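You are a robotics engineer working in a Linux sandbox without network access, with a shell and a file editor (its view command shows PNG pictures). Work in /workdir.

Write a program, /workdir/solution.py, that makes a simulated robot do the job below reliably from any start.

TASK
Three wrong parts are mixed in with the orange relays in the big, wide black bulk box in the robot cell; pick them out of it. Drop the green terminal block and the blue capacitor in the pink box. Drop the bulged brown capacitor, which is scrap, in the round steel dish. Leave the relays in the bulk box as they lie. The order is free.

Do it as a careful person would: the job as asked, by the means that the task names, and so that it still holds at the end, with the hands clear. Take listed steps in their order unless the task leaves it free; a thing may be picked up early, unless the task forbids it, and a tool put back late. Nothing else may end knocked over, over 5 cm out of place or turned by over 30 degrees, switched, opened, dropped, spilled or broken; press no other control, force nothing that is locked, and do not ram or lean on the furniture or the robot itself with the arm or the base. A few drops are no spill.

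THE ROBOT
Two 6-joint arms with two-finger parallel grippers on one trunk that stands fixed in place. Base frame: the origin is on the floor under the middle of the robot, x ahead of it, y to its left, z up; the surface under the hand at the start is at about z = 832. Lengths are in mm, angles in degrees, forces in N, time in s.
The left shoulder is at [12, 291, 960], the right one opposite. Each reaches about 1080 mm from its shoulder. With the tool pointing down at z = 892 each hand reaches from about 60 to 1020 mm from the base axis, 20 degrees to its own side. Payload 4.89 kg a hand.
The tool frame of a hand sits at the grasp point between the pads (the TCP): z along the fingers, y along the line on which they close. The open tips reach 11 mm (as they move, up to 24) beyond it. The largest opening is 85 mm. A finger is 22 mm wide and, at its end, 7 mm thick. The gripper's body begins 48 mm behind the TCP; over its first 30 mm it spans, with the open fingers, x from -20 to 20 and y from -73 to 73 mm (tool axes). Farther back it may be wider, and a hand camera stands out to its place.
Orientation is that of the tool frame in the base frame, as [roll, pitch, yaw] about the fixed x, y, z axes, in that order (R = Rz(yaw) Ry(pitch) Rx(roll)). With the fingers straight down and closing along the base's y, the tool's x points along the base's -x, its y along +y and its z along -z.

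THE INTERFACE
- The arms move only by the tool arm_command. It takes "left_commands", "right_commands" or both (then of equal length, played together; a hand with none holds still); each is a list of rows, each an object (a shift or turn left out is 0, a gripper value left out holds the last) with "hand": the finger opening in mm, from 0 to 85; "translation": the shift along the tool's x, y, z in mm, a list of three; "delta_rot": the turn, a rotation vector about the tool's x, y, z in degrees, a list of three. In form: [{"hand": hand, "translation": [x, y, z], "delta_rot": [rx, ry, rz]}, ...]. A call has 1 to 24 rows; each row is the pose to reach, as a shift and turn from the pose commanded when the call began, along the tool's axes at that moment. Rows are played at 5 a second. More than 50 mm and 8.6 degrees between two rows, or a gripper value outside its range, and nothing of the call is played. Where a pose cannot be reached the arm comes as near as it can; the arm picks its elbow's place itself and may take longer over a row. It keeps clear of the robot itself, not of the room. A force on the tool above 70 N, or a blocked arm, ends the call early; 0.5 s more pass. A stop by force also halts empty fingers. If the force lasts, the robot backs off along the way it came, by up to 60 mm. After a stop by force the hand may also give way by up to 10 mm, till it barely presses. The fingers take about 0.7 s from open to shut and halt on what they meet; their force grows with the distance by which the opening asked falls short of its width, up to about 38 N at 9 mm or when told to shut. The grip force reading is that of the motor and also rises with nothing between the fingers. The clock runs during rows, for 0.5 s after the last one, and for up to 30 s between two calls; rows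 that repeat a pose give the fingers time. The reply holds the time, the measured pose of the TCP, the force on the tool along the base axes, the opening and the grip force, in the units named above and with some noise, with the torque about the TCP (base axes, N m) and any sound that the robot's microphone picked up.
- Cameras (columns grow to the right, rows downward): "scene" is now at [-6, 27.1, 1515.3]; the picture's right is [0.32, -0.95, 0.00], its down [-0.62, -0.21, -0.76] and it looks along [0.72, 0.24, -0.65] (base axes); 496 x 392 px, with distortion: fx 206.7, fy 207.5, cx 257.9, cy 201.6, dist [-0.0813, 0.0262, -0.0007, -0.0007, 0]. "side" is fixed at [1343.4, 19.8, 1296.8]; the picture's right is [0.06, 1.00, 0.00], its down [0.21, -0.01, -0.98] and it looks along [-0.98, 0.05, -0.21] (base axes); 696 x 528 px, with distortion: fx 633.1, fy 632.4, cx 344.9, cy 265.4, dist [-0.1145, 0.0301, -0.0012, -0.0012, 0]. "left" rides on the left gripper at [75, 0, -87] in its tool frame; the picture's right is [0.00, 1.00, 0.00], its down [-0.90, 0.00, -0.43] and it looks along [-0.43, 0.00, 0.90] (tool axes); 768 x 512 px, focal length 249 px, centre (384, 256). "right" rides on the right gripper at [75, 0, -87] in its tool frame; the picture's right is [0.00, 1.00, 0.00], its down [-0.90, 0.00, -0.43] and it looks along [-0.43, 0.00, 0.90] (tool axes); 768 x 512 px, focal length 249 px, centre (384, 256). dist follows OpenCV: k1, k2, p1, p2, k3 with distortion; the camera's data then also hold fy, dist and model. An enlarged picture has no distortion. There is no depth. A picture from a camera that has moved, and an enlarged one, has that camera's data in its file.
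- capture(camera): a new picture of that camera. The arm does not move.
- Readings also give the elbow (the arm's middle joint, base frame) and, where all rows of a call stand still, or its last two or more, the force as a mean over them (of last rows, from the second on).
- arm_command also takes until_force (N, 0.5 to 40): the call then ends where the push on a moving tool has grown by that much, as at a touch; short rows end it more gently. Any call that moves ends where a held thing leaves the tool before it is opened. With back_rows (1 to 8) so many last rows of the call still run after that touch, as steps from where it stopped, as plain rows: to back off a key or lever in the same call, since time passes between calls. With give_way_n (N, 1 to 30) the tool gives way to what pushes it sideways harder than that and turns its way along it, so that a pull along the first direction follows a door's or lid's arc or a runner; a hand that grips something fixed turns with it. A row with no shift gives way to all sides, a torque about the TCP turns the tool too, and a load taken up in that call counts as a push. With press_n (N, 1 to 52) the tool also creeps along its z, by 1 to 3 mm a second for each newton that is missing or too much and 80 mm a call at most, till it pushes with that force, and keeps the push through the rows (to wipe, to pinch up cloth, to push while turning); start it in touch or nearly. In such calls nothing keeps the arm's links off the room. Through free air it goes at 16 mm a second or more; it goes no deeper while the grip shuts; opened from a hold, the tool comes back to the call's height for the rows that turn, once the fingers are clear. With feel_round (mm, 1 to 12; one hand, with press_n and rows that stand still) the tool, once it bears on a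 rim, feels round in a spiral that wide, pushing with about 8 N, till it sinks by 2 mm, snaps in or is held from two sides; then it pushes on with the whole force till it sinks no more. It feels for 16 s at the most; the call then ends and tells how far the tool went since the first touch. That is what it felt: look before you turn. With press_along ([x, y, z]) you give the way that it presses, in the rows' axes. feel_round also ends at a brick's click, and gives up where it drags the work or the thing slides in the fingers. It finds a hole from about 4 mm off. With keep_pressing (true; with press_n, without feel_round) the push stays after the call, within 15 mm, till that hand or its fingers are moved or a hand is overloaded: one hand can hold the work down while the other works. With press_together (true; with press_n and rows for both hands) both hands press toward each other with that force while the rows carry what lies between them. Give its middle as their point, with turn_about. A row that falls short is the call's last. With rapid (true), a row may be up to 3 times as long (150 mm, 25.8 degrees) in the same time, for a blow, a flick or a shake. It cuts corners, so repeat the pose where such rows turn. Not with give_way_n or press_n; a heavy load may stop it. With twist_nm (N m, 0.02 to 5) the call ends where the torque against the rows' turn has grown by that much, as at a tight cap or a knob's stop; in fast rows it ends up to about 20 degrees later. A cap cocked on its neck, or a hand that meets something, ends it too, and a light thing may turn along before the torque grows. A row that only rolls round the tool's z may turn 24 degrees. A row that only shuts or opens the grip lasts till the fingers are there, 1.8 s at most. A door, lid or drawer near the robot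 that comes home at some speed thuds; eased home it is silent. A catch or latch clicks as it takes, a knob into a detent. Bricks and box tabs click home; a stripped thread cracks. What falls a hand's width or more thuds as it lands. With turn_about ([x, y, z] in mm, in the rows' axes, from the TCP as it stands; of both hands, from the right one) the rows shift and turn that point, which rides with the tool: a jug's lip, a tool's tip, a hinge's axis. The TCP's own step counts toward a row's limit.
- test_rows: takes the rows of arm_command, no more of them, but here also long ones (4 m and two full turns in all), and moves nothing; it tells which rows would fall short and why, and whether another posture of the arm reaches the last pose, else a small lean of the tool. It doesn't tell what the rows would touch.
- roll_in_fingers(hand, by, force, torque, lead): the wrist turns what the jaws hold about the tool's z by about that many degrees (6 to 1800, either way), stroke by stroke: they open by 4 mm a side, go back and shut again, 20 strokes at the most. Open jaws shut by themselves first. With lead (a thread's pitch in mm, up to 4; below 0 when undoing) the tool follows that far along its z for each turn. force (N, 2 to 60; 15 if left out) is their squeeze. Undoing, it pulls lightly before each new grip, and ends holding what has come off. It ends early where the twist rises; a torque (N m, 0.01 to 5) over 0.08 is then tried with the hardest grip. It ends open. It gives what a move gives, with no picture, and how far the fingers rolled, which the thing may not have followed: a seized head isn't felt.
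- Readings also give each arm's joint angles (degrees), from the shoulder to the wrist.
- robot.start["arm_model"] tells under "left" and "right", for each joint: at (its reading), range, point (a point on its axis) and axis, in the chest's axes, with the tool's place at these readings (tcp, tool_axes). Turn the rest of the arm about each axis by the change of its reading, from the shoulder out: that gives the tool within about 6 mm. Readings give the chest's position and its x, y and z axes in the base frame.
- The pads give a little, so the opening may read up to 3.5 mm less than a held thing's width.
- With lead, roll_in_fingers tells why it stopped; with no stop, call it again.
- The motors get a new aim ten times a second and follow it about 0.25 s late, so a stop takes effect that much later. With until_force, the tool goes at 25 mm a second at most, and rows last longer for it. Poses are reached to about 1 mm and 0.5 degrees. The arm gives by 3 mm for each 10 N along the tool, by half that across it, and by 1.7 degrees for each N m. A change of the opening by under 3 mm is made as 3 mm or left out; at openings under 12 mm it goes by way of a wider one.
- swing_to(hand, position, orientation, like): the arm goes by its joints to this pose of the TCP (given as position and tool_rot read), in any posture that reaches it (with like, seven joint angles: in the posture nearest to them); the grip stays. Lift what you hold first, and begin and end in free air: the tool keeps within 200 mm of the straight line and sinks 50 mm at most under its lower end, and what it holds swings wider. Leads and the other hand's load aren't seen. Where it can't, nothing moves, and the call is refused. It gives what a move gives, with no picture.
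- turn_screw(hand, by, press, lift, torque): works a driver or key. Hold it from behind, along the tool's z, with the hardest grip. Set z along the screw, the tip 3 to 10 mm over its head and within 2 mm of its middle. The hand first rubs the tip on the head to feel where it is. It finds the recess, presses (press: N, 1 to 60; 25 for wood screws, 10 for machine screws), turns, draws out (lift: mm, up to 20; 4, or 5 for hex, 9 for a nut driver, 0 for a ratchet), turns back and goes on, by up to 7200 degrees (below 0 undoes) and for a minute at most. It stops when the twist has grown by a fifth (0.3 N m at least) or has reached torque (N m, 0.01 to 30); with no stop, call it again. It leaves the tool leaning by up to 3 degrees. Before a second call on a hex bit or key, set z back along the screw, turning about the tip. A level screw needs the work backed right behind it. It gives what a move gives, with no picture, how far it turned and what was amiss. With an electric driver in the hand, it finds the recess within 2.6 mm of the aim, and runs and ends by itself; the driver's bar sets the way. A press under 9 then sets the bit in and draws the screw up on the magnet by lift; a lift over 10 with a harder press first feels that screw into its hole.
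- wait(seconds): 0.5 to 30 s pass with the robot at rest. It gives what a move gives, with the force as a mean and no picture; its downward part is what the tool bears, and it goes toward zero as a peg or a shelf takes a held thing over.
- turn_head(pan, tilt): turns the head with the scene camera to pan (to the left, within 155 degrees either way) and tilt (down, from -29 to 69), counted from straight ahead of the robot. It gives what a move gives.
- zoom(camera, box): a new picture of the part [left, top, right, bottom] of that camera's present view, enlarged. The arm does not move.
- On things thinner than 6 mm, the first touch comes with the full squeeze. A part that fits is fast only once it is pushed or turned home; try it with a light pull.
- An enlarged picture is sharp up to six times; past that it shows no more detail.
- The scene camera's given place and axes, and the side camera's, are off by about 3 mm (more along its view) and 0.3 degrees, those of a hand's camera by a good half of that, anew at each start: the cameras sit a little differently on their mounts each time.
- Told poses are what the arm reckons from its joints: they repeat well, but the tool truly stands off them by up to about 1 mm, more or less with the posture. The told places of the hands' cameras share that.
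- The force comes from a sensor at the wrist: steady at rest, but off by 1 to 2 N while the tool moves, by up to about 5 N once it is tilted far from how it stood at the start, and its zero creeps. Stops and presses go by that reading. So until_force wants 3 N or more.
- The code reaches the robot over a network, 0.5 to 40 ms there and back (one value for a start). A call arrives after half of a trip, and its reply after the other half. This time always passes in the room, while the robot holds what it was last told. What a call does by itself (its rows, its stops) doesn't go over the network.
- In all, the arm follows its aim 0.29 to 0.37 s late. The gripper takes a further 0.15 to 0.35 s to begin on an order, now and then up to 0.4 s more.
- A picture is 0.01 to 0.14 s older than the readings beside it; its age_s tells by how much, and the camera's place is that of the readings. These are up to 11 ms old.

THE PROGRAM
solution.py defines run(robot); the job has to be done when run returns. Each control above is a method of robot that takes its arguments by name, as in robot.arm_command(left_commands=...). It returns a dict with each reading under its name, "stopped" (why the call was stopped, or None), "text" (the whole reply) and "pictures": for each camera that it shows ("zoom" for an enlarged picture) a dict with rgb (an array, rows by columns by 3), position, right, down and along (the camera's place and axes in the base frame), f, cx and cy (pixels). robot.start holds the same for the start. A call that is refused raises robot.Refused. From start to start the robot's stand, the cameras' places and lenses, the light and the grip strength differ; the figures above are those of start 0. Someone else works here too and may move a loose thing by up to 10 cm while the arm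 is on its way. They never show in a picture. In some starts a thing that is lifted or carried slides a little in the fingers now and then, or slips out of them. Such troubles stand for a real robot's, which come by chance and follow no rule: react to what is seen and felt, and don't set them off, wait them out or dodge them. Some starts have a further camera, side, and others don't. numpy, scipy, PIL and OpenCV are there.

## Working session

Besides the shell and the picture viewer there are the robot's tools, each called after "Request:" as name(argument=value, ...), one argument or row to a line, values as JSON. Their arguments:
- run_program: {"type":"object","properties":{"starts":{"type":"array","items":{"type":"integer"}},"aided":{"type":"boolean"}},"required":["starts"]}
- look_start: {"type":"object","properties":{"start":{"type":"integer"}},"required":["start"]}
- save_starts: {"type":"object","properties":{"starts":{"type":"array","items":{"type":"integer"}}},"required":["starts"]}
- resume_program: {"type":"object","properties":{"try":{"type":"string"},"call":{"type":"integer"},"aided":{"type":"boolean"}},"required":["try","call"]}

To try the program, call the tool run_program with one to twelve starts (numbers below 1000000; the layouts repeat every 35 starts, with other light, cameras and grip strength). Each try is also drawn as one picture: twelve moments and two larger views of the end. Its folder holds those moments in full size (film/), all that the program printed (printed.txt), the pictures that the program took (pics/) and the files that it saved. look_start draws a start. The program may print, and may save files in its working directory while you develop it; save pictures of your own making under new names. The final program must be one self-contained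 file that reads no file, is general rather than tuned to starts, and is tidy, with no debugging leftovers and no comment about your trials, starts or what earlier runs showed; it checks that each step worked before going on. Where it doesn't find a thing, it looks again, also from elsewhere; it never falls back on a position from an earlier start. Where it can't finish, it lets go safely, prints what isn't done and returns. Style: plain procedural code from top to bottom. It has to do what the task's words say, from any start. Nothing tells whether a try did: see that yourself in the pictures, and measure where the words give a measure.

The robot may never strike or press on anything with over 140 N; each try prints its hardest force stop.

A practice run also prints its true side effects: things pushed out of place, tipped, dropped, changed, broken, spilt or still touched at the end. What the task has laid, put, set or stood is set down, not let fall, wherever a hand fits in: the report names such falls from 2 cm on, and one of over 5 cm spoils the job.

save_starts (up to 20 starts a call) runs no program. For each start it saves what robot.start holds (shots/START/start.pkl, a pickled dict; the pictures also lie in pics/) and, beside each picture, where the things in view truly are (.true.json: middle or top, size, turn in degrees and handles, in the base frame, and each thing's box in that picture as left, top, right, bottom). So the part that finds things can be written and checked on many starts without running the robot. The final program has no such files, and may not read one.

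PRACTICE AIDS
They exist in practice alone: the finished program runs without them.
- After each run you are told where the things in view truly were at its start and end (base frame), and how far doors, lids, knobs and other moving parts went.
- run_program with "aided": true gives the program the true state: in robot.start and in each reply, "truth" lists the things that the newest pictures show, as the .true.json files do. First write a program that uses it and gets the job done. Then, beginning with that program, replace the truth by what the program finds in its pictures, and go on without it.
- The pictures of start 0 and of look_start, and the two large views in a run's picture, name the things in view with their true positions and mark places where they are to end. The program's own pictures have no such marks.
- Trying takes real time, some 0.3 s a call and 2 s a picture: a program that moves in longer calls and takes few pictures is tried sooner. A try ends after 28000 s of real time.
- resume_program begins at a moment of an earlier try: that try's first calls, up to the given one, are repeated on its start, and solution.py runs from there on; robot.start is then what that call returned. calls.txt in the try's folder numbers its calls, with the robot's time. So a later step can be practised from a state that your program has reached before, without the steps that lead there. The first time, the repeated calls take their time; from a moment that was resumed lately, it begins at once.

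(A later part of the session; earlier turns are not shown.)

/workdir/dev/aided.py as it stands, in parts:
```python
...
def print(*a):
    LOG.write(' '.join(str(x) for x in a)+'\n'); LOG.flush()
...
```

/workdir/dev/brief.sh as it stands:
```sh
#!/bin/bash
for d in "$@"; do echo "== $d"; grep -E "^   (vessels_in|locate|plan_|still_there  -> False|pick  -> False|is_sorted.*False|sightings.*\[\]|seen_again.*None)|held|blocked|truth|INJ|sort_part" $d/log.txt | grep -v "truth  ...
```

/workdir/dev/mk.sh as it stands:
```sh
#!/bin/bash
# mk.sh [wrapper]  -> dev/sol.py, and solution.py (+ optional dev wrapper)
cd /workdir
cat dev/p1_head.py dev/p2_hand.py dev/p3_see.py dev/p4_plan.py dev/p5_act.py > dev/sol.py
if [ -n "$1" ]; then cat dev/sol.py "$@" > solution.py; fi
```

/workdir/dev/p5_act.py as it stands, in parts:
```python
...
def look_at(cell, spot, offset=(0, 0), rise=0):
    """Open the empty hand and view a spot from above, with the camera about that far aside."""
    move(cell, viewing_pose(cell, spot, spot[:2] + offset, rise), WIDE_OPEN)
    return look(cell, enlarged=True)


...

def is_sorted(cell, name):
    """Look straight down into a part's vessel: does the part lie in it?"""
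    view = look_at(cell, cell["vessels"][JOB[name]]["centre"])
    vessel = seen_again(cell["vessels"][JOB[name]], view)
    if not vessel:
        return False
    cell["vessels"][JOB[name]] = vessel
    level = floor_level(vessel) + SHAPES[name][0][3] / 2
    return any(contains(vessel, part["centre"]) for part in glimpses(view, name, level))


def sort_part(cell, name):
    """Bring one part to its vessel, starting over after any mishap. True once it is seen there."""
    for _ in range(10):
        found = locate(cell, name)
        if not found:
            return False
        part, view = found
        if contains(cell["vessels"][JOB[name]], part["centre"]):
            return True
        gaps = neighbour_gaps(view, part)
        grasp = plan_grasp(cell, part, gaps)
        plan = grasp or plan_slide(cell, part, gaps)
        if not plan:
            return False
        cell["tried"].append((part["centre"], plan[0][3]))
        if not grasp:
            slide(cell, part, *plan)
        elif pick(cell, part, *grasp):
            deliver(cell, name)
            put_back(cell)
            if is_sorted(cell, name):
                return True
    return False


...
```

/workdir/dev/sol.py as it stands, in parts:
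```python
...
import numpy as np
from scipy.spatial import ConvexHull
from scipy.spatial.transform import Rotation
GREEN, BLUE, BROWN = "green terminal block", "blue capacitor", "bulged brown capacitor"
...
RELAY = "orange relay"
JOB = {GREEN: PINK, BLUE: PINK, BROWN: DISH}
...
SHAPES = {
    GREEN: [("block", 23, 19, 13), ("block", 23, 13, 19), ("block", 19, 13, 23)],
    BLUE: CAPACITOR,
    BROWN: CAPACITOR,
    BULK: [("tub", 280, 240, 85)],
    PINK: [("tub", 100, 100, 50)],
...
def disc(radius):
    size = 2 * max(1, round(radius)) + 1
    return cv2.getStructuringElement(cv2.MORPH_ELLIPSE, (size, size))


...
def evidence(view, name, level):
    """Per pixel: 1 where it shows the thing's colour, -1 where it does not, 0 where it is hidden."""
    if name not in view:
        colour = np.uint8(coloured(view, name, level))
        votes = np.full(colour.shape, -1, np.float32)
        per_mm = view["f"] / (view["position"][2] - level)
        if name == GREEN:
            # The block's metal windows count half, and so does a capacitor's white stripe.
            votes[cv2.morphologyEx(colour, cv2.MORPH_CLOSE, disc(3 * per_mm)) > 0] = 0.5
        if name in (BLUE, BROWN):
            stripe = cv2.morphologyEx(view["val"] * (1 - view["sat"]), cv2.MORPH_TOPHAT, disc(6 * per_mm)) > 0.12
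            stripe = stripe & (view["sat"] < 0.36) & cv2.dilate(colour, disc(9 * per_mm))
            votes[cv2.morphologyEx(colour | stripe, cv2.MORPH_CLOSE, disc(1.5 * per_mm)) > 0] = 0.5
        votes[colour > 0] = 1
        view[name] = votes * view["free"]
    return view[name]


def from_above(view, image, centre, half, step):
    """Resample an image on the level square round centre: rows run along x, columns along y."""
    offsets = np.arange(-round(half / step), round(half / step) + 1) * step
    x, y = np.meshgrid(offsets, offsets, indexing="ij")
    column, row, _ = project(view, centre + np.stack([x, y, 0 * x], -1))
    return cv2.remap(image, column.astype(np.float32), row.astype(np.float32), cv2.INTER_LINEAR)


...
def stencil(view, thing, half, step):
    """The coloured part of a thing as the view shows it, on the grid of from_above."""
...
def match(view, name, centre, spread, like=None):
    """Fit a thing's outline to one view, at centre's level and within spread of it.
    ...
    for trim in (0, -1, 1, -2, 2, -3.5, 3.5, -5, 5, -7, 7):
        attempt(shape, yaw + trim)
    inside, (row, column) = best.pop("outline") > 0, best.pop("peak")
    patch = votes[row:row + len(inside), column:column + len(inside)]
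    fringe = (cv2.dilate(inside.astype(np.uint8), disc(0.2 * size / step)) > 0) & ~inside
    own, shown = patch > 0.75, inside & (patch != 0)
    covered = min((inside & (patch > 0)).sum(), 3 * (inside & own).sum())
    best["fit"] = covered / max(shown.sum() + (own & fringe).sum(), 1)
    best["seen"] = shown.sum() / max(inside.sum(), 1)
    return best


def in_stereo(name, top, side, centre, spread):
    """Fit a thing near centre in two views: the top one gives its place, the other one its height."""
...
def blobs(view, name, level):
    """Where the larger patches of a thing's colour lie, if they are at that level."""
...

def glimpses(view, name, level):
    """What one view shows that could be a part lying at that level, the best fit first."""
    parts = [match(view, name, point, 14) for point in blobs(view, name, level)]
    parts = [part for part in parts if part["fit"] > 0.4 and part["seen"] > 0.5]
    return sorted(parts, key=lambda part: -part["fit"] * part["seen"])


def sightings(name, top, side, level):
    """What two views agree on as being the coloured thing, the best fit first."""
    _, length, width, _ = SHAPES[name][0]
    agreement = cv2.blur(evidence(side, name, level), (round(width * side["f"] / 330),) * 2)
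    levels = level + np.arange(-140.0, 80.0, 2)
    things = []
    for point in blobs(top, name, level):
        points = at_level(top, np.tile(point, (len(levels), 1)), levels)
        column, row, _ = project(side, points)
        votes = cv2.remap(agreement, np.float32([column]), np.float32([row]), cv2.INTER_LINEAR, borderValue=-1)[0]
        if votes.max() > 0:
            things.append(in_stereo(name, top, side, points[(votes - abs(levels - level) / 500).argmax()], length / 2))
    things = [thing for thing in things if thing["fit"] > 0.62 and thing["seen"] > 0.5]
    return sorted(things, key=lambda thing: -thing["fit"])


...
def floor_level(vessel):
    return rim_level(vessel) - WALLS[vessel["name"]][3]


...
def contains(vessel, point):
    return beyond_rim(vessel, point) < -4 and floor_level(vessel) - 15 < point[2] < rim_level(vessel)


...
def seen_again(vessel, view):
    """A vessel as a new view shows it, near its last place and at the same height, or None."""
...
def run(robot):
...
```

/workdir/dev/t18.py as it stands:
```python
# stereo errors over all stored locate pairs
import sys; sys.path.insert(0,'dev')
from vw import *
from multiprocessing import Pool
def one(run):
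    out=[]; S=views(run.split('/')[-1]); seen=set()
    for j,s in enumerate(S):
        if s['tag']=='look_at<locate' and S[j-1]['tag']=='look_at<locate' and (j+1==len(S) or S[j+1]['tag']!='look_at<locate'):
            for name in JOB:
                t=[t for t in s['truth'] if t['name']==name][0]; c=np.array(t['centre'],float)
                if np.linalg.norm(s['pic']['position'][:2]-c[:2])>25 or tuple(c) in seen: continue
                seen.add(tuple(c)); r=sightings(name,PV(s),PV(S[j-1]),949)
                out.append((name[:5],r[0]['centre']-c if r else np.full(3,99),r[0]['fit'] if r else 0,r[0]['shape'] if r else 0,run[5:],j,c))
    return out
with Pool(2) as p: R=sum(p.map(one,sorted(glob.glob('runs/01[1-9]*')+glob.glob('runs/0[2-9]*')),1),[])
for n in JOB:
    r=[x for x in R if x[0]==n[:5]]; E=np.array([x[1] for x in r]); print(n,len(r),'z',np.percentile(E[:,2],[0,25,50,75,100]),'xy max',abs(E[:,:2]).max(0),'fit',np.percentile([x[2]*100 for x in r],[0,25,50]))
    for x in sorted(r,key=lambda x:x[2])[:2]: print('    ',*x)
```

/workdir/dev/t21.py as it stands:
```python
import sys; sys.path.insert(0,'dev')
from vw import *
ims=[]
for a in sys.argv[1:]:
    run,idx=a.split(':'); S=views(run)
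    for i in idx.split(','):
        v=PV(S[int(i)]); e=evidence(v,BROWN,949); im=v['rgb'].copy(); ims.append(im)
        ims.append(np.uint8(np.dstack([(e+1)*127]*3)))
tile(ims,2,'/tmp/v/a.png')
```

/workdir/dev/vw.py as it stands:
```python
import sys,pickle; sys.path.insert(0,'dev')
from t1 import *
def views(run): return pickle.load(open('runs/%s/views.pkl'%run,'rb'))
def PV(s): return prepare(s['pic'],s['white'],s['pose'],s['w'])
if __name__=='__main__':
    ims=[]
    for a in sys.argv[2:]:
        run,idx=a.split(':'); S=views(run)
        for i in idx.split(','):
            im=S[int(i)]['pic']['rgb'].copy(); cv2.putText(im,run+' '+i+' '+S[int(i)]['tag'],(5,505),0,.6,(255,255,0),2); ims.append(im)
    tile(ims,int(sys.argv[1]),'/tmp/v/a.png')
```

```bash
cd /workdir && cat > dev/t24.py <<'E'
# worst case: relay wholly in the brown mask. fit, brightness and stripe share of true brown vs the lone relay
import sys,os; sys.path.insert(0,'dev')
from vw import *
from multiprocessing import Pool
_col=sol.coloured
def feat(v,th):
    st=stencil(v,th,25,1)>0
    e=from_above(v,evidence(v,BROWN,949),th['centre'],25,1); val=from_above(v,v['val'],th['centre'],25,1)
    return th['fit'],th['seen'],np.median(val[st&(e>0.75)]) if (st&(e>0.75)).any() else 9,((abs(e-.5)<.1)&st).sum()/st.sum(),np.median(val[st])
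def one(run):
    out=[]; S=views(run.split('/')[1])
    for j,s in enumerate(S):
        if s['tag'] not in ('look_at<likely_spots','look_at<locate'): continue
        T={t['name']:t for t in s['truth']}
        b=np.array(T[BULK]['centre'][:2]); t=np.array(T[BROWN]['centre'],float)
        if np.linalg.norm(t[:2]-b-[-11,-10])>3 and np.abs(t[:2]-b).max()>110 or t[2]>952: continue
        sol.coloured=_col; v=PV(s); a=feat(v,match(v,BROWN,t,8))
        sol.coloured=lambda v,n,l:_col(v,RELAY,l); v=PV(s); r=feat(v,match(v,BROWN,np.append(b+[-105,82],949.),8))
        if a[1]>.9 and r[1]>.9: out.append((run[5:]+':%d'%j,s['tag'][8:],*a,*r))
    return out
with Pool(2) as p: R=sum(p.map(one,[os.path.dirname(f) for f in sorted(glob.glob('runs/*/views.pkl'))],1),[])
pickle.dump(R,open('/tmp/dec.pkl','wb'))
np.set_printoptions(precision=2)
q=[0,1,5,25,50,75,95,99,100]
for tag in ('likely_spots','locate'):
    A=np.array([r[2:] for r in R if r[1]==tag]); print(tag,len(A))
    for n,x in (('true fit',A[:,0]),('relay fit',A[:,5]),('true stripe',A[:,3]),('relay stripe',A[:,8]),('val ratio',A[:,2]/A[:,7]),('margin fit',A[:,0]-A[:,5]),('margin fit-val',A[:,0]-A[:,2]-A[:,5]+A[:,7]),('margin fit+stripe',A[:,0]+A[:,3]-A[:,5]-A[:,8])): print('  ',n.ljust(18),np.percentile(x,q))
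E
time python3 dev/t24.py
```

```text
likely_spots 169
   true fit           [0.82 0.85 0.87 0.88 0.9  0.91 0.92 0.93 0.93]
   relay fit          [0.63 0.64 0.65 0.68 0.71 0.72 0.74 0.77 0.78]
   true stripe        [0.03 0.03 0.26 0.28 0.29 0.31 0.32 0.35 0.37]
   relay stripe       [0.   0.   0.   0.   0.   0.   0.   0.   0.01]
   val ratio          [0.48 0.52 0.55 0.57 0.59 0.61 0.66 0.7  0.71]
   margin fit         [0.1  0.1  0.13 0.17 0.19 0.22 0.27 0.29 0.29]
   margin fit-val     [0.27 0.31 0.37 0.44 0.49 0.55 0.62 0.67 0.68]
   margin fit+stripe  [0.13 0.15 0.38 0.45 0.49 0.52 0.57 0.6  0.64]
locate 254
   true fit           [0.75 0.79 0.82 0.85 0.88 0.89 0.92 0.93 0.94]
   relay fit          [0.61 0.63 0.66 0.69 0.72 0.77 0.82 0.83 0.84]
   true stripe        [0.02 0.04 0.2  0.25 0.27 0.29 0.32 0.35 0.35]
   relay stripe       [0.   0.   0.   0.   0.   0.   0.   0.01 0.01]
   val ratio          [0.46 0.52 0.56 0.61 0.65 0.7  0.76 0.81 0.83]
   margin fit         [-0.09 -0.04  0.01  0.09  0.15  0.2   0.25  0.3   0.31]
   margin fit-val     [0.16 0.18 0.23 0.32 0.39 0.45 0.53 0.59 0.67]
   margin fit+stripe  [0.09 0.13 0.21 0.34 0.42 0.49 0.55 0.6  0.63]
real	1m34.669s
user	3m1.488s
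sys	0m2.564s
```

```bash
cd /workdir && python3 - <<'E'
import re
p='dev/p3_see.py'; s=open(p).read()
old=s[s.index("        if name == GREEN:\n            # The block's metal"):s.index("        votes[colour > 0] = 1")]
new='''        if name == GREEN:
            # The block's metal windows count half, and so do a capacitor's white stripe and bare end.
            votes[cv2.morphologyEx(colour, cv2.MORPH_CLOSE, disc(3 * per_mm)) > 0] = 0.5
        if name in (BLUE, BROWN):
            stripe = cv2.morphologyEx(view["val"] * (1 - view["sat"]), cv2.MORPH_TOPHAT, disc(6 * per_mm)) > 0.12
            pale = (stripe & cv2.dilate(colour, disc(9 * per_mm)) | binary_fill_holes(colour)) & (view["sat"] < 0.36)
            votes[cv2.morphologyEx(colour | pale, cv2.MORPH_CLOSE, disc(1.5 * per_mm)) > 0] = 0.5
'''
s=s.replace(old,new)
s=s.replace('''def glimpses(view, name, level):
    """What one view shows that could be a part lying at that level, the best fit first."""''','''def best_first(view, things):
    """Things in the order of their fit. A shaded relay can pass for brown, but it is never as dark."""
    def doubt(thing):
        brightness = np.percentile(from_above(view, view["val"], thing["centre"], 7, 1), 30)
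        return brightness * (thing["name"] == BROWN) - thing["fit"] * thing["seen"]

    return sorted(things, key=doubt)


def glimpses(view, name, level):
    """What one view shows that could be a part lying at that level, the likeliest first."""''')
s=s.replace('''    parts = [part for part in parts if part["fit"] > 0.4 and part["seen"] > 0.5]
    return sorted(parts, key=lambda part: -part["fit"] * part["seen"])''','''    return best_first(view, [part for part in parts if part["fit"] > 0.4 and part["seen"] > 0.5])''')
s=s.replace('''being the coloured thing, the best fit first."""''','''being the coloured thing, the likeliest first."""''')
s=s.replace('''    things = [thing for thing in things if thing["fit"] > 0.62 and thing["seen"] > 0.5]
    return sorted(things, key=lambda thing: -thing["fit"])''','''    return best_first(top, [thing for thing in things if thing["fit"] > 0.62 and thing["seen"] > 0.5])''')
open(p,'w').write(s)
p='dev/p1_head.py'; s=open(p).read()
s=s.replace("from scipy.spatial import ConvexHull","from scipy.ndimage import binary_fill_holes\nfrom scipy.spatial import ConvexHull")
open(p,'w').write(s)
E
dev/mk.sh; diff dev/sol_v17.py dev/sol.py | wc -l; python3 dev/t21.py 018_start60:48,49,52,53
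cat > dev/t25.py <<'E'
import sys; sys.path.insert(0,'dev')
from vw import *
S=views('018_start60')
for j,s in enumerate(S):
    if j>30 and s['tag']=='look_at<locate' and S[j-1]['tag']=='look_at<locate':
        top,side=PV(s),PV(S[j-1]); print(j,[(t['centre'],t['shape'][0],round(t['fit'],2)) for t in sightings(BROWN,top,side,947)])
        t=in_stereo(BROWN,top,side,np.array([665,-80,950.]),14); print('    ',t['centre'],t['shape'][0],round(t['fit'],2), len(blobs(top,BROWN,947)))
E
python3 dev/t25.py
```

```text
40
33 [(array([664.2, -82.1, 951.5]), 'drum', np.float64(0.96))]
     [664.5 -81.9 951.4] drum 0.94 10
34 [(array([662.7, -79.8, 941. ]), 'roller', np.float64(0.64))]
     [662.3 -79.3 940.7] roller 0.63 10
35 []
     [664.4 -82.6 952.4] drum 0.79 10
39 [(array([664.6, -82.2, 953. ]), 'drum', np.float64(0.95))]
     [664.6 -82.4 952.8] drum 0.93 10
42 [(array([664.3, -82.7, 952.2]), 'drum', np.float64(0.93))]
     [664.5 -82.3 952.8] drum 0.93 10
49 [(array([664.5, -82.1, 952.3]), 'drum', np.float64(0.94))]
     [664.5 -82.4 952.9] drum 0.92 10
53 [(array([664.4, -82.3, 952.7]), 'drum', np.float64(0.95))]
     [664.5 -82.3 953.4] drum 0.95 10
57 [(array([664.4, -82.3, 953.4]), 'drum', np.float64(0.92))]
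     [664.5 -82.4 952.5] drum 0.94 8
60 [(array([665. , -82.3, 953.6]), 'drum', np.float64(0.91))]
     [664.6 -82.3 954.3] drum 0.91 9
63 [(array([664.6, -81.9, 951.3]), 'drum', np.float64(0.95))]
     [664.5 -81.9 951.4] drum 0.95 10
69 [(array([664.4, -82.3, 953.8]), 'drum', np.float64(0.94))]
     [664.5 -82.3 953.5] drum 0.94 8
```

View /tmp/v/a.png

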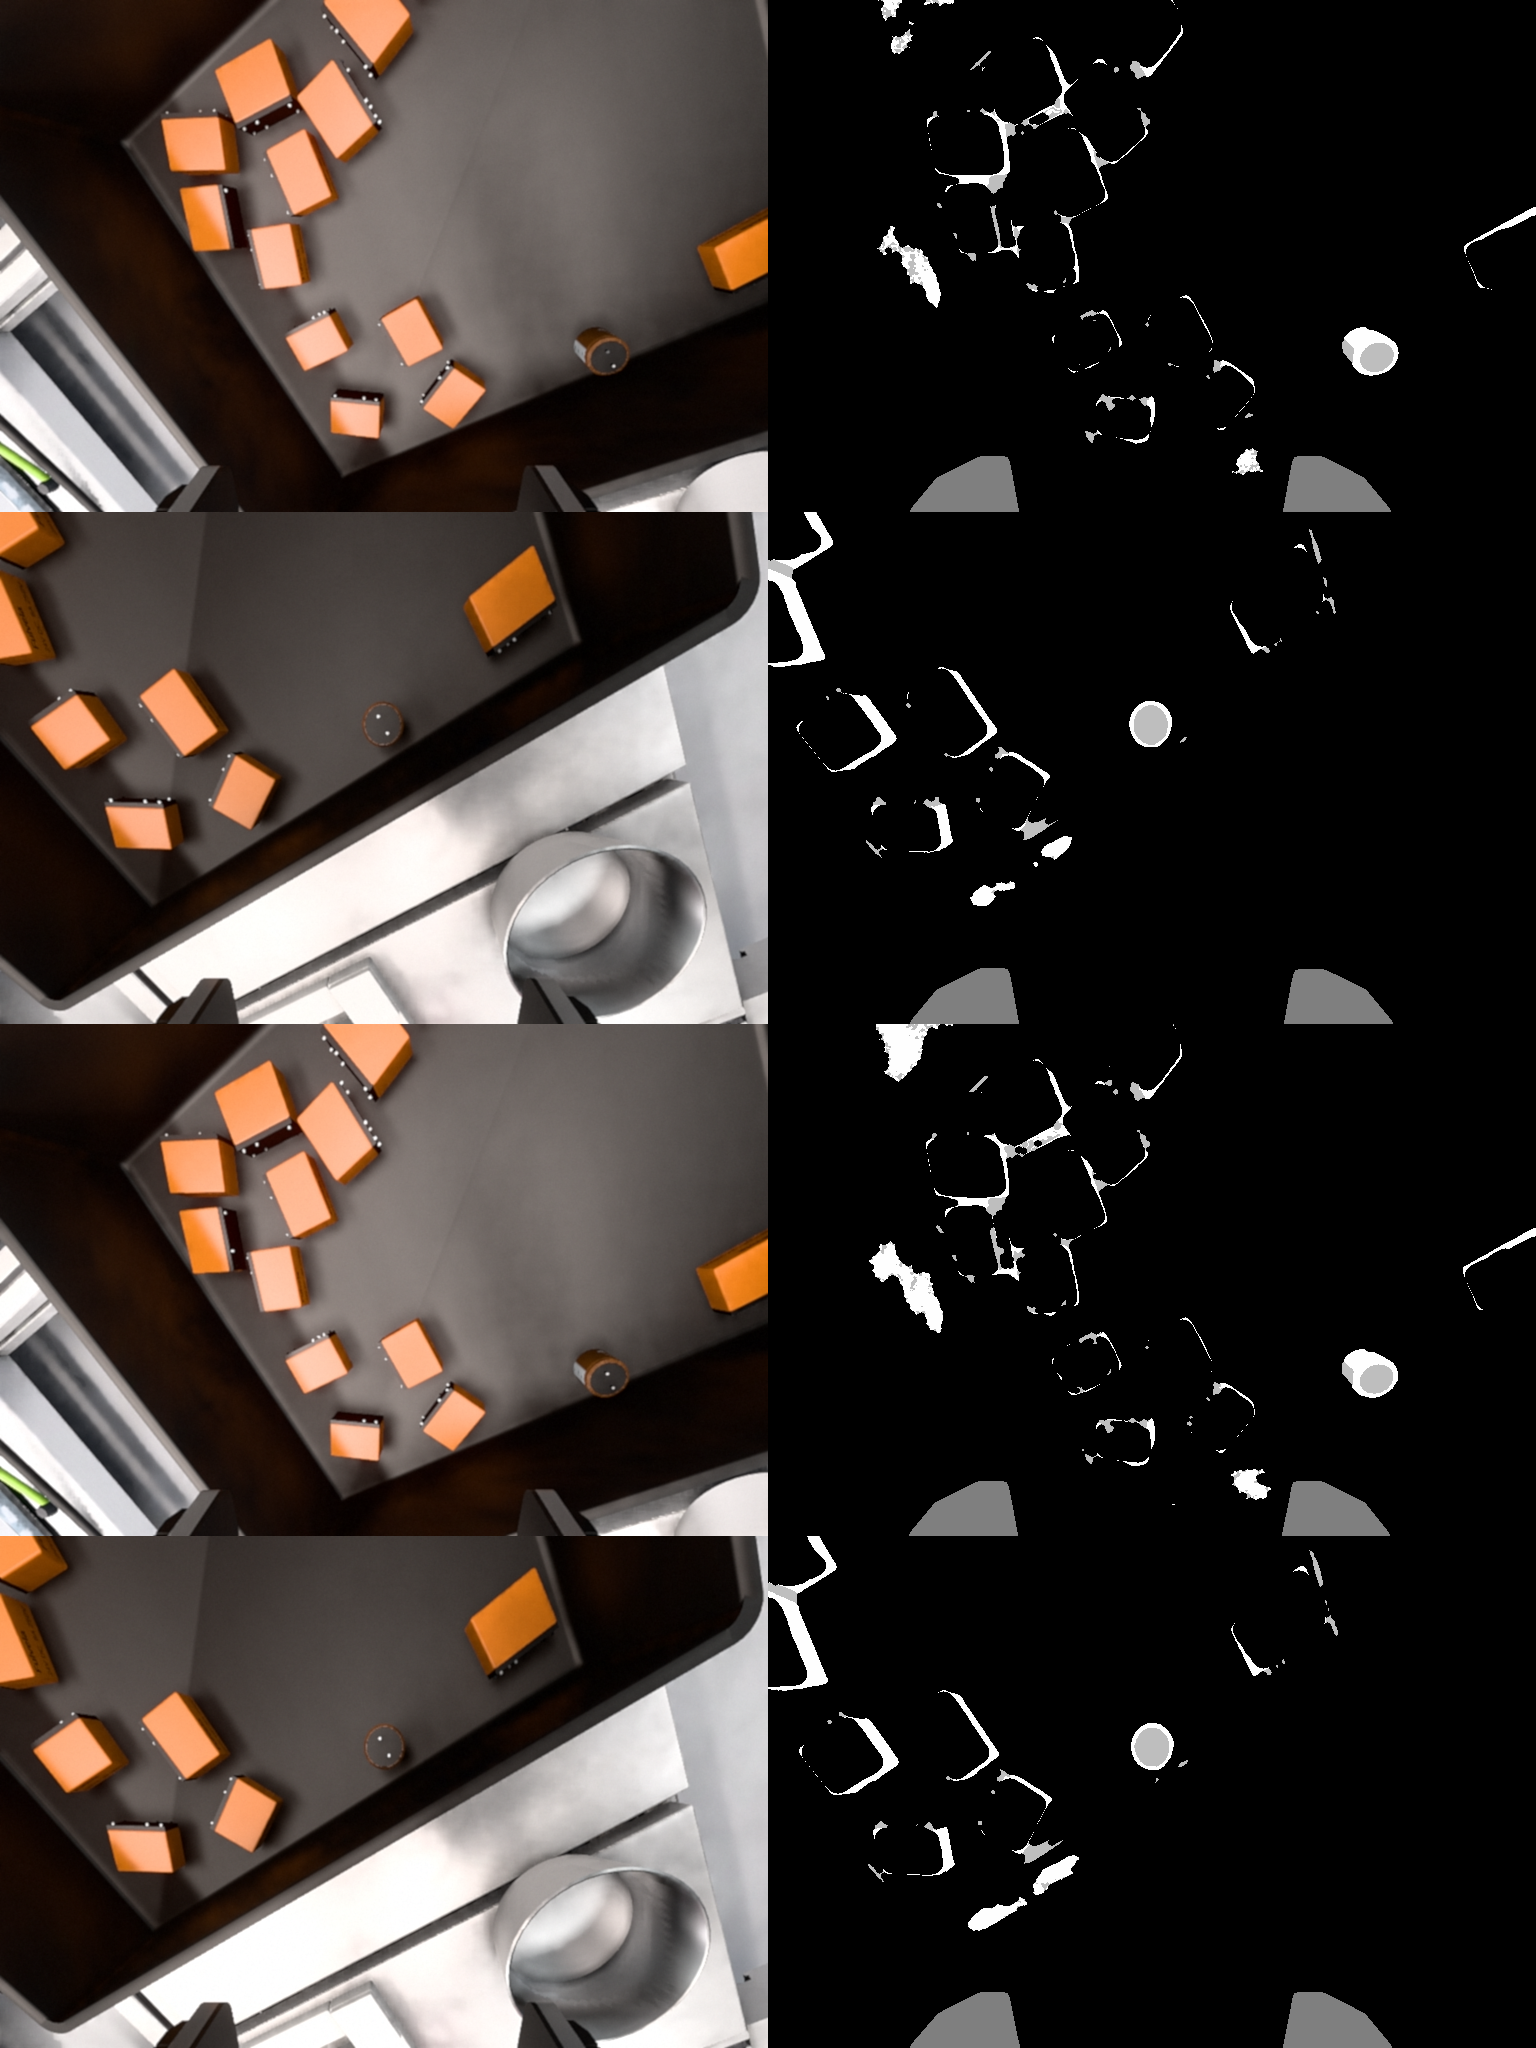

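```bash
cd /workdir && python3 - <<'E'
p='dev/p3_see.py'; s=open(p).read()
old=s[s.index("def best_first"):s.index("def glimpses")]
s=s.replace(old,'''def best_first(things):
    """Things in the order of their fit. A stripe adds to it: a relay in the shade looks brown, but has none."""
    return sorted(things, key=lambda thing: -thing["fit"] * thing["seen"] - min(thing["stripe"], 0.15))


''')
s=s.replace("best_first(view, [","best_first([").replace("best_first(top, [","best_first([")
s=s.replace('''    best["seen"] = shown.sum() / max(inside.sum(), 1)
''','''    best["seen"] = shown.sum() / max(inside.sum(), 1)
    best["stripe"] = (inside & (patch > 0) & ~own).sum() / max(inside.sum(), 1)
''')
open(p,'w').write(s)
E
dev/mk.sh; diff dev/sol_v17.py dev/sol.py
cat > dev/t26.py <<'E'
# ranking margins: true part vs best other candidate
import sys,os; sys.path.insert(0,'dev')
from vw import *
from multiprocessing import Pool
mer=lambda t:t['fit']*t['seen']+min(t['stripe'],.15)
def one(run):
    out=[]; S=views(run.split('/')[1])
    for j,s in enumerate(S):
        T={t['name']:t for t in s['truth']}
        for name in (BROWN,):
            if name not in T: continue
            t=np.array(T[name]['centre'],float); b=np.array(T[BULK]['centre'][:2])
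            if np.abs(t[:2]-b).max()>115 or t[2]>956: continue
            if s['tag']=='look_at<likely_spots' and S[j-1]['tag']!='look_at<likely_spots': c=glimpses(PV(s),name,949); k='g'
            elif s['tag']=='look_at<locate' and S[j-1]['tag']=='look_at<locate' and S[j-2]['tag']!='look_at<locate': c=sightings(name,PV(s),PV(S[j-1]),949); k='s' if np.linalg.norm(s['pic']['position'][:2]-t[:2])<30 else 'o'
            else: continue
            tr=[mer(x) for x in c if np.linalg.norm(x['centre'][:2]-t[:2])<12]; ot=[x for x in c if np.linalg.norm(x['centre'][:2]-t[:2])>=12 and np.linalg.norm(x['centre'][:2]-b)<220]
            out.append((k,max(tr,default=0),max(map(mer,ot),default=0),run[5:],j,ot[0]['centre'][:2]-b if ot else '',ot[0]['stripe'] if ot else ''))
    return out
with Pool(2) as p: R=sum(p.map(one,[os.path.dirname(f) for f in sorted(glob.glob('runs/*/views.pkl'))],1),[])
np.set_printoptions(precision=2)
for k in 'gso':
    r=[x for x in R if x[0]==k]; A=np.array([x[1:3] for x in r]); print(k,len(r),'true',np.percentile(A[:,0],[0,5,50]),'other',np.percentile(A[:,1],[50,95,100]))
    for x in sorted(r,key=lambda x:x[1]-x[2])[:4]: print('    %.2f %.2f'%x[1:3],*x[3:])
E
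time python3 dev/t26.py
```

```text
11a12
> from scipy.ndimage import binary_fill_holes
234c235
<             # The block's metal windows count half, and so does a capacitor's white stripe.
---
>             # The block's metal windows count half, and so do a capacitor's white stripe and bare end.
238,239c239,240
<             stripe = stripe & (view["sat"] < 0.36) & cv2.dilate(colour, disc(9 * per_mm))
<             votes[cv2.morphologyEx(colour | stripe, cv2.MORPH_CLOSE, disc(1.5 * per_mm)) > 0] = 0.5
---
>             pale = (stripe & cv2.dilate(colour, disc(9 * per_mm)) | binary_fill_holes(colour)) & (view["sat"] < 0.36)
>             votes[cv2.morphologyEx(colour | pale, cv2.MORPH_CLOSE, disc(1.5 * per_mm)) > 0] = 0.5
317a319
>     best["stripe"] = (inside & (patch > 0) & ~own).sum() / max(inside.sum(), 1)
340a343,347
> def best_first(things):
>     """Things in the order of their fit. A stripe adds to it: a relay in the shade looks brown, but has none."""
>     return sorted(things, key=lambda thing: -thing["fit"] * thing["seen"] - min(thing["stripe"], 0.15))
> 
> 
342c349
<     """What one view shows that could be a part lying at that level, the best fit first."""
---
>     """What one view shows that could be a part lying at that level, the likeliest first."""
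344,345c351
<     parts = [part for part in parts if part["fit"] > 0.4 and part["seen"] > 0.5]
<     return sorted(parts, key=lambda part: -part["fit"] * part["seen"])
---
>     return best_first([part for part in parts if part["fit"] > 0.4 and part["seen"] > 0.5])
349c355
<     """What two views agree on as being the coloured thing, the best fit first."""
---
>     """What two views agree on as being the coloured thing, the likeliest first."""
360,361c366
<     things = [thing for thing in things if thing["fit"] > 0.62 and thing["seen"] > 0.5]
<     return sorted(things, key=lambda thing: -thing["fit"])
---
>     return best_first([thing for thing in things if thing["fit"] > 0.62 and thing["seen"] > 0.5])
g 177 true [0.   0.   1.05] other [0.   0.68 0.91]
    0.00 0.70 018_start60 43 [ 39.5  113.79] 0.22456692913385826
    0.00 0.61 018_start60 61 [ 35.24 123.18] 0.038354253835425386
    0.00 0.00 014_start37 38  
    0.00 0.00 014_start37 48  
s 51 true [0.89 0.96 1.06] other [0. 0. 0.]
    0.89 0.00 018_start58 31  
    0.91 0.00 018_start58 35  
    0.92 0.00 018_start58 39  
    0.99 0.00 018_start61 31  
o 131 true [0.   0.   1.01] other [0.   0.   0.71]
    0.00 0.00 011_start14 10  
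    0.00 0.00 014_start37 9  
    0.00 0.00 014_start37 16  
    0.00 0.00 014_start37 21  
real	1m57.936s
user	3m37.050s
sys	0m6.107s
```

```bash
cd /workdir && sed -i 's/for x in sorted(r,key=lambda x:x\[1\]-x\[2\])\[:4\]/for x in sorted([x for x in r if x[2]>0 or (x[1]==0 and k=="g")],key=lambda x:x[1]-x[2])[:(22 if k=="g" else 4)]/' dev/t26.py && python3 dev/t26.py; python3 dev/t18.py | cut -c1-170
```

```text
g 177 true [0.   0.   1.05] other [0.   0.68 0.91]
    0.00 0.70 018_start60 43 [ 39.5  113.79] 0.22456692913385826
    0.00 0.61 018_start60 61 [ 35.24 123.18] 0.038354253835425386
    0.00 0.00 014_start37 38  
    0.00 0.00 014_start37 48  
    0.00 0.00 014_start38 12  
    0.00 0.00 014_start38 20  
    0.00 0.00 014_start38 24  
    0.00 0.00 018_start60 36  
    0.00 0.00 018_start60 50  
    0.00 0.00 018_start60 54  
    0.00 0.00 018_start60 64  
    0.00 0.00 018_start60 70  
    1.08 0.91 014_start37 85 [  46.13 -136.99] 0.2348686714883898
    1.04 0.85 014_start37 31 [ 42.09 133.87] 0.1371705217859064
    1.05 0.86 017_start49 2 [  45.85 -135.65] 0.08290965975752836
    1.07 0.86 014_start37 70 [  47.19 -135.73] 0.15942028985507245
    1.06 0.83 014_start37 92 [  46.83 -135.82] 0.10834609494640123
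    1.05 0.75 018_start61 2 [-113.79   79.58] 0.0406807804068078
    1.07 0.72 014_start37 23 [  47.72 -141.1 ] 0.24120603015075376
    1.05 0.69 014_start37 75 [  47.26 -134.72] 0.1890007745933385
    1.04 0.66 017_start45 2 [  60.4  -136.54] 0.09052757793764989
    1.07 0.67 017_start47 8 [  43.8  -129.88] 0.06925207756232687
s 51 true [0.89 0.96 1.06] other [0. 0. 0.]
o 131 true [0.   0.   1.01] other [0.   0.   0.71]
    1.04 0.71 018_start61 4 [-107.71   81.89] 0.010782747603833865
green terminal block 50 z [-8.2 -0.1  1.5  2.9  7.7] xy max [3.3 3.6] fit [79.2 90.1 91. ]
     green [1.7 0.7 2.6] 0.7915309446254072 ('block', 19, 13, 23) 014_start39 11 [847.  57. 955.]
     green [-0.1  0.1  4.1] 0.8133439237490071 ('block', 23, 19, 13) 014_start37 11 [720.  62. 950.]
blue capacitor 55 z [-7.  -3.4 -1.6 -0.3  2.7] xy max [3.7 2.9] fit [62.  87.4 90.6]
     blue  [-0.6  1.4  1. ] 0.620291095890411 ('roller', 28, 18, 18) 018_start57 28 [676. -50. 945.]
     blue  [ 1.9 -1.6 -6.2] 0.7829623287671232 ('roller', 28, 18, 18) 018_start60 22 [690.  54. 953.]
bulged brown capacitor 44 z [-7.3 -3.1 -2.1  0.2 99. ] xy max [99. 99.] fit [ 0.  88.  90.2]
     bulge [99 99 99] 0 0 018_start60 35 [664. -80. 954.]
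     bulge [-4.7 -3.  -6. ] 0.7559808612440191 ('roller', 28, 18, 18) 018_start56 55 [455. -12. 841.]
```

```bash
cd /workdir && dev/mk.sh dev/w_log.py && grep -n -A3 "INJ" runs/018_start60/log.txt | tail -4 | cut -c1-150; grep -B2 "INJ" runs/018_start60/log.txt | tail -3 | cut -c1-100; sed -n 92,100p runs/018_start60/calls.txt | cut -c1-120
```

```text
189:   INJ drop at [ 652.4 -102.3 1071.1   -0.3    7.9   -0.3]
190-   viewing_pose  -> [ 692.5   49.5 1071.2    0.     0.    -0. ] (0.1s)
191-    #105 t194 7 rows  [ 692.7   48.9 1071.7   -0.4   -0.    -0.1] w 85.1 0.1 F [0.0, -1.0, 0.1]  
192-    look 30 look_at<is_sorted
    #103 t190 3 rows  [ 652.4 -102.3 1071.1   -0.3    7.9   -0.3] w 24.1 0.1 F [0.5, -0.9, -0.6]  ['
    #104 t192 3 rows  [ 652.4 -102.3 1071.1   -0.3    7.9   -0.3] w 8.5 0.1 F [0.1, -0.9, -0.5]  
   INJ drop at [ 652.4 -102.3 1071.1   -0.3    7.9   -0.3]
92 168.5 s zoom
93 171.1 s arm_command
94 171.1 s zoom
95 176.6 s arm_command
96 180.4 s arm_command
97 180.4 s capture
98 182.8 s arm_command
99 183.6 s arm_command
100 185.5 s arm_command
```

Request:
resume_program(
  try="018_start60",
  call=105,
  aided=true,
)

```text
start 60: the program ran to its end; ended at 379 s after 95 calls; force stops 0; side effects: none; picture: runs/019_start60/film.png
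truly, at the start (base frame, mm): green terminal block middle [680.0, -120.0, 946.0], turned 90.0 degrees; pink antistatic box middle [758.0, 178.0, 988.0], turned 90.0 degrees; blue capacitor middle [634.0, -160.0, 949.0], turned 90.0 degrees; bulged brown capacitor middle [689.0, -185.0, 949.0], turned 90.0 degrees; steel dish middle [620.0, 50.0, 969.0], turned 90.0 degrees; orange relay middle [595.0, -93.0, 947.0], turned 4.0 degrees; orange relay middle [600.0, -255.0, 947.0], turned 171.0 degrees
truly, at the end (base frame, mm): green terminal block middle [776.0, 176.0, 972.0], turned 1.0 degrees; pink antistatic box middle [758.0, 178.0, 988.0], turned 90.0 degrees; blue capacitor middle [737.0, 176.0, 978.0], turned 88.0 degrees; bulged brown capacitor middle [622.0, 50.0, 962.0], turned 14.0 degrees; steel dish middle [620.0, 50.0, 969.0], turned 90.0 degrees; white frame tray middle [870.0, 335.0, 954.0], turned 90.0 degrees; narrow white tray middle [870.0, 100.0, 953.0], turned 90.0 degrees; orange relay middle [739.0, -90.0, 947.0], turned -152.0 degrees; orange relay middle [794.0, -103.0, 947.0], turned 148.0 degrees; white stacking tray middle [875.0, 627.0, 986.0], turned 90.0 degrees; orange relay middle [595.0, -93.0, 947.0], turned 4.0 degrees; white stacking tray middle [875.0, 626.0, 972.0], turned 90.0 degrees; orange relay middle [743.0, -130.0, 947.0], turned -89.0 degrees
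Not done: the bulged brown capacitor is not seen in the steel dish.
```

```bash
cd /workdir && W=200 dev/brief.sh runs/019_start60 | tail -22; grep "look " runs/019_start60/log.txt | grep -n is_sorted; N=$(grep "look " runs/019_start60/log.txt | grep is_sorted | head -1 | awk '{print $2}'); python3 dev/t21.py 019_start60:$N
```

```text
== runs/019_start60
 vessels_in -> {<black [ 694.5 -175.4 977.9] yaw 0 fit 0.83 seen 1.00 err [-5.5 -0.4 -0.1]>, <steel [617.5 49.5 966.4] yaw 0 fit 0.90 seen 0.00 err [-2.5 -0.5 -2.6]>, <pink [755.3 178.2 982.5] yaw -90
 locate ['green'] -> [<green [777.1 173.8 973. ] yaw 0 fit 0.82 seen 1.00 err [ 1.1 -2.2 1. ]>, .] (51.5s)
 sort_part ['green'] -> True (51.5s)
 locate ['blue '] -> [<blue [741. 174.7 971.5] yaw -1 fit 0.83 seen 1.00 err [ 4. -1.3 -6.5]>, .] (36.4s)
 sort_part ['blue '] -> True (36.4s)
 locate ['bulge'] -> [<bulge [665. -82.1 953.4] yaw -4 fit 0.93 seen 1.00 err [ 1. -2.1 -0.6]>, .] (20.4s)
 plan_grasp -> [[664.6 -88.2 963.6 86.5 0.4 6. ], 32.0, 18] (1.4s)
 look 18 deliver<sort_part
 is_sorted ['bulge'] -> False (4.8s)
 sightings ['bulge'] -> [] (0.3s)
 locate ['bulge'] -> None (78.0s)
 sort_part ['bulge'] -> False (150.3s)
 locate ['bulge'] -> None (64.4s)
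 sort_part ['bulge'] -> False (64.4s)
20:    look 19 look_at<is_sorted
```

View /tmp/v/a.png

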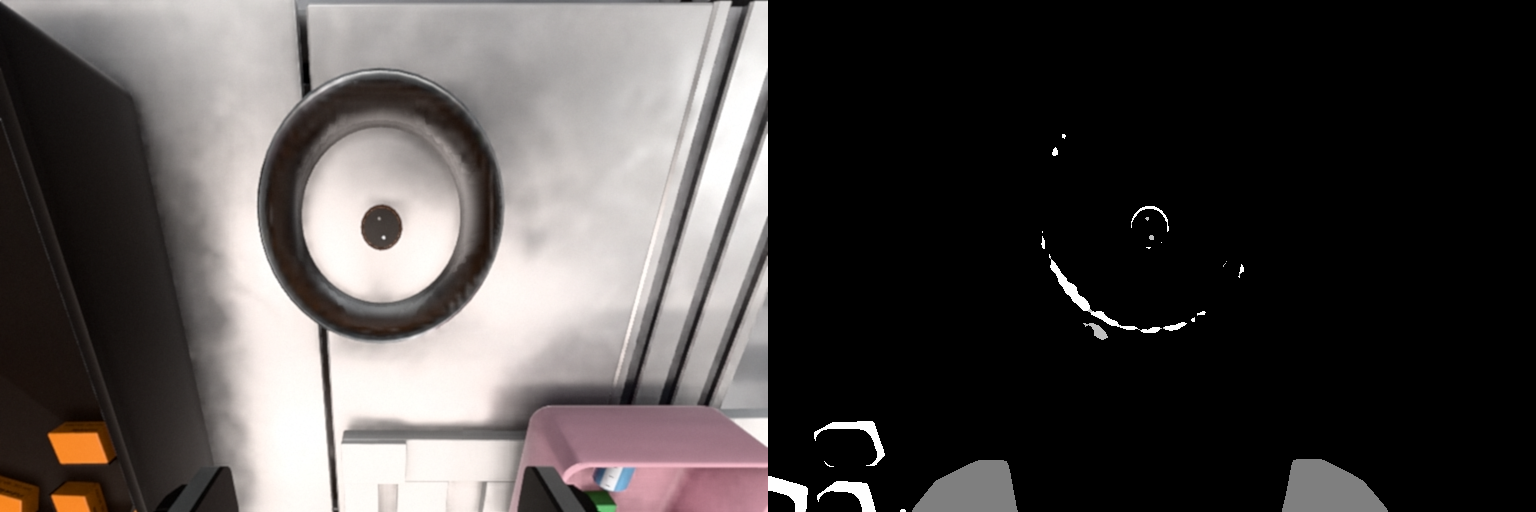

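```bash
cd /workdir && python3 - <<'E'
p='dev/p5_act.py'; s=open(p).read()
old=s[s.index("def is_sorted"):s.index("def sort_part")]
s=s.replace(old,'''def is_sorted(cell, name):
    """Look into a part's vessel, from right above and if need be from aside: does the part lie in it?"""
    for offset in ((0, 0), (-100, 0)):
        view = look_at(cell, cell["vessels"][JOB[name]]["centre"], offset)
        vessel = seen_again(cell["vessels"][JOB[name]], view)
        if vessel:
            cell["vessels"][JOB[name]] = vessel
            level = floor_level(vessel) + SHAPES[name][0][3] / 2
            if any(contains(vessel, part["centre"]) for part in glimpses(view, name, level)):
                return True
    return False


''')
open(p,'w').write(s)
E
dev/mk.sh dev/w_log.py
```

```text
(no output)
```

Request:
resume_program(
  try="018_start60",
  call=105,
  aided=true,
)

```text
start 60: the program ran to its end; ended at 294 s after 51 calls; force stops 0; side effects: none; picture: runs/020_start60/film.png
truly, at the start (base frame, mm): green terminal block middle [680.0, -120.0, 946.0], turned 90.0 degrees; pink antistatic box middle [758.0, 178.0, 988.0], turned 90.0 degrees; blue capacitor middle [634.0, -160.0, 949.0], turned 90.0 degrees; bulged brown capacitor middle [689.0, -185.0, 949.0], turned 90.0 degrees; steel dish middle [620.0, 50.0, 969.0], turned 90.0 degrees; orange relay middle [595.0, -93.0, 947.0], turned 4.0 degrees; orange relay middle [600.0, -255.0, 947.0], turned 171.0 degrees
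truly, at the end (base frame, mm): green terminal block middle [776.0, 176.0, 972.0], turned 1.0 degrees; pink antistatic box middle [758.0, 178.0, 988.0], turned 90.0 degrees; blue capacitor middle [737.0, 176.0, 978.0], turned 88.0 degrees; bulged brown capacitor middle [608.0, 49.0, 962.0], turned 161.0 degrees; steel dish middle [620.0, 50.0, 969.0], turned 90.0 degrees; orange relay middle [739.0, -90.0, 947.0], turned -152.0 degrees; orange relay middle [595.0, -93.0, 947.0], turned 4.0 degrees; orange relay middle [794.0, -103.0, 947.0], turned 148.0 degrees; narrow white tray middle [870.0, 100.0, 953.0], turned 90.0 degrees; orange relay middle [743.0, -130.0, 947.0], turned -89.0 degrees; black bulk box middle [700.0, -175.0, 978.0], turned 90.0 degrees; orange relay middle [790.0, -151.0, 947.0], turned 177.0 degrees; orange relay middle [785.0, -197.0, 947.0], turned -112.0 degrees; orange relay middle [754.0, -221.0, 947.0], turned -98.0 degrees; orange relay middle [723.0, -232.0, 947.0], turned 96.0 degrees; orange relay middle [805.0, -229.0, 947.0], turned 64.0 degrees
All three parts are sorted.
```

```bash
cd /workdir && dev/mk.sh && cp dev/sol.py solution.py && python3 -m py_compile solution.py && wc -l solution.py && awk 'length>120' solution.py | wc -l && grep -n -i -E "truth|open\(|pickle|debug|start [0-9]|trial|earlier run" solution.py; md5sum solution.py
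```

```text
919 solution.py
0
93fd67e855753cc0d8a33792a4c6f924  solution.py
```

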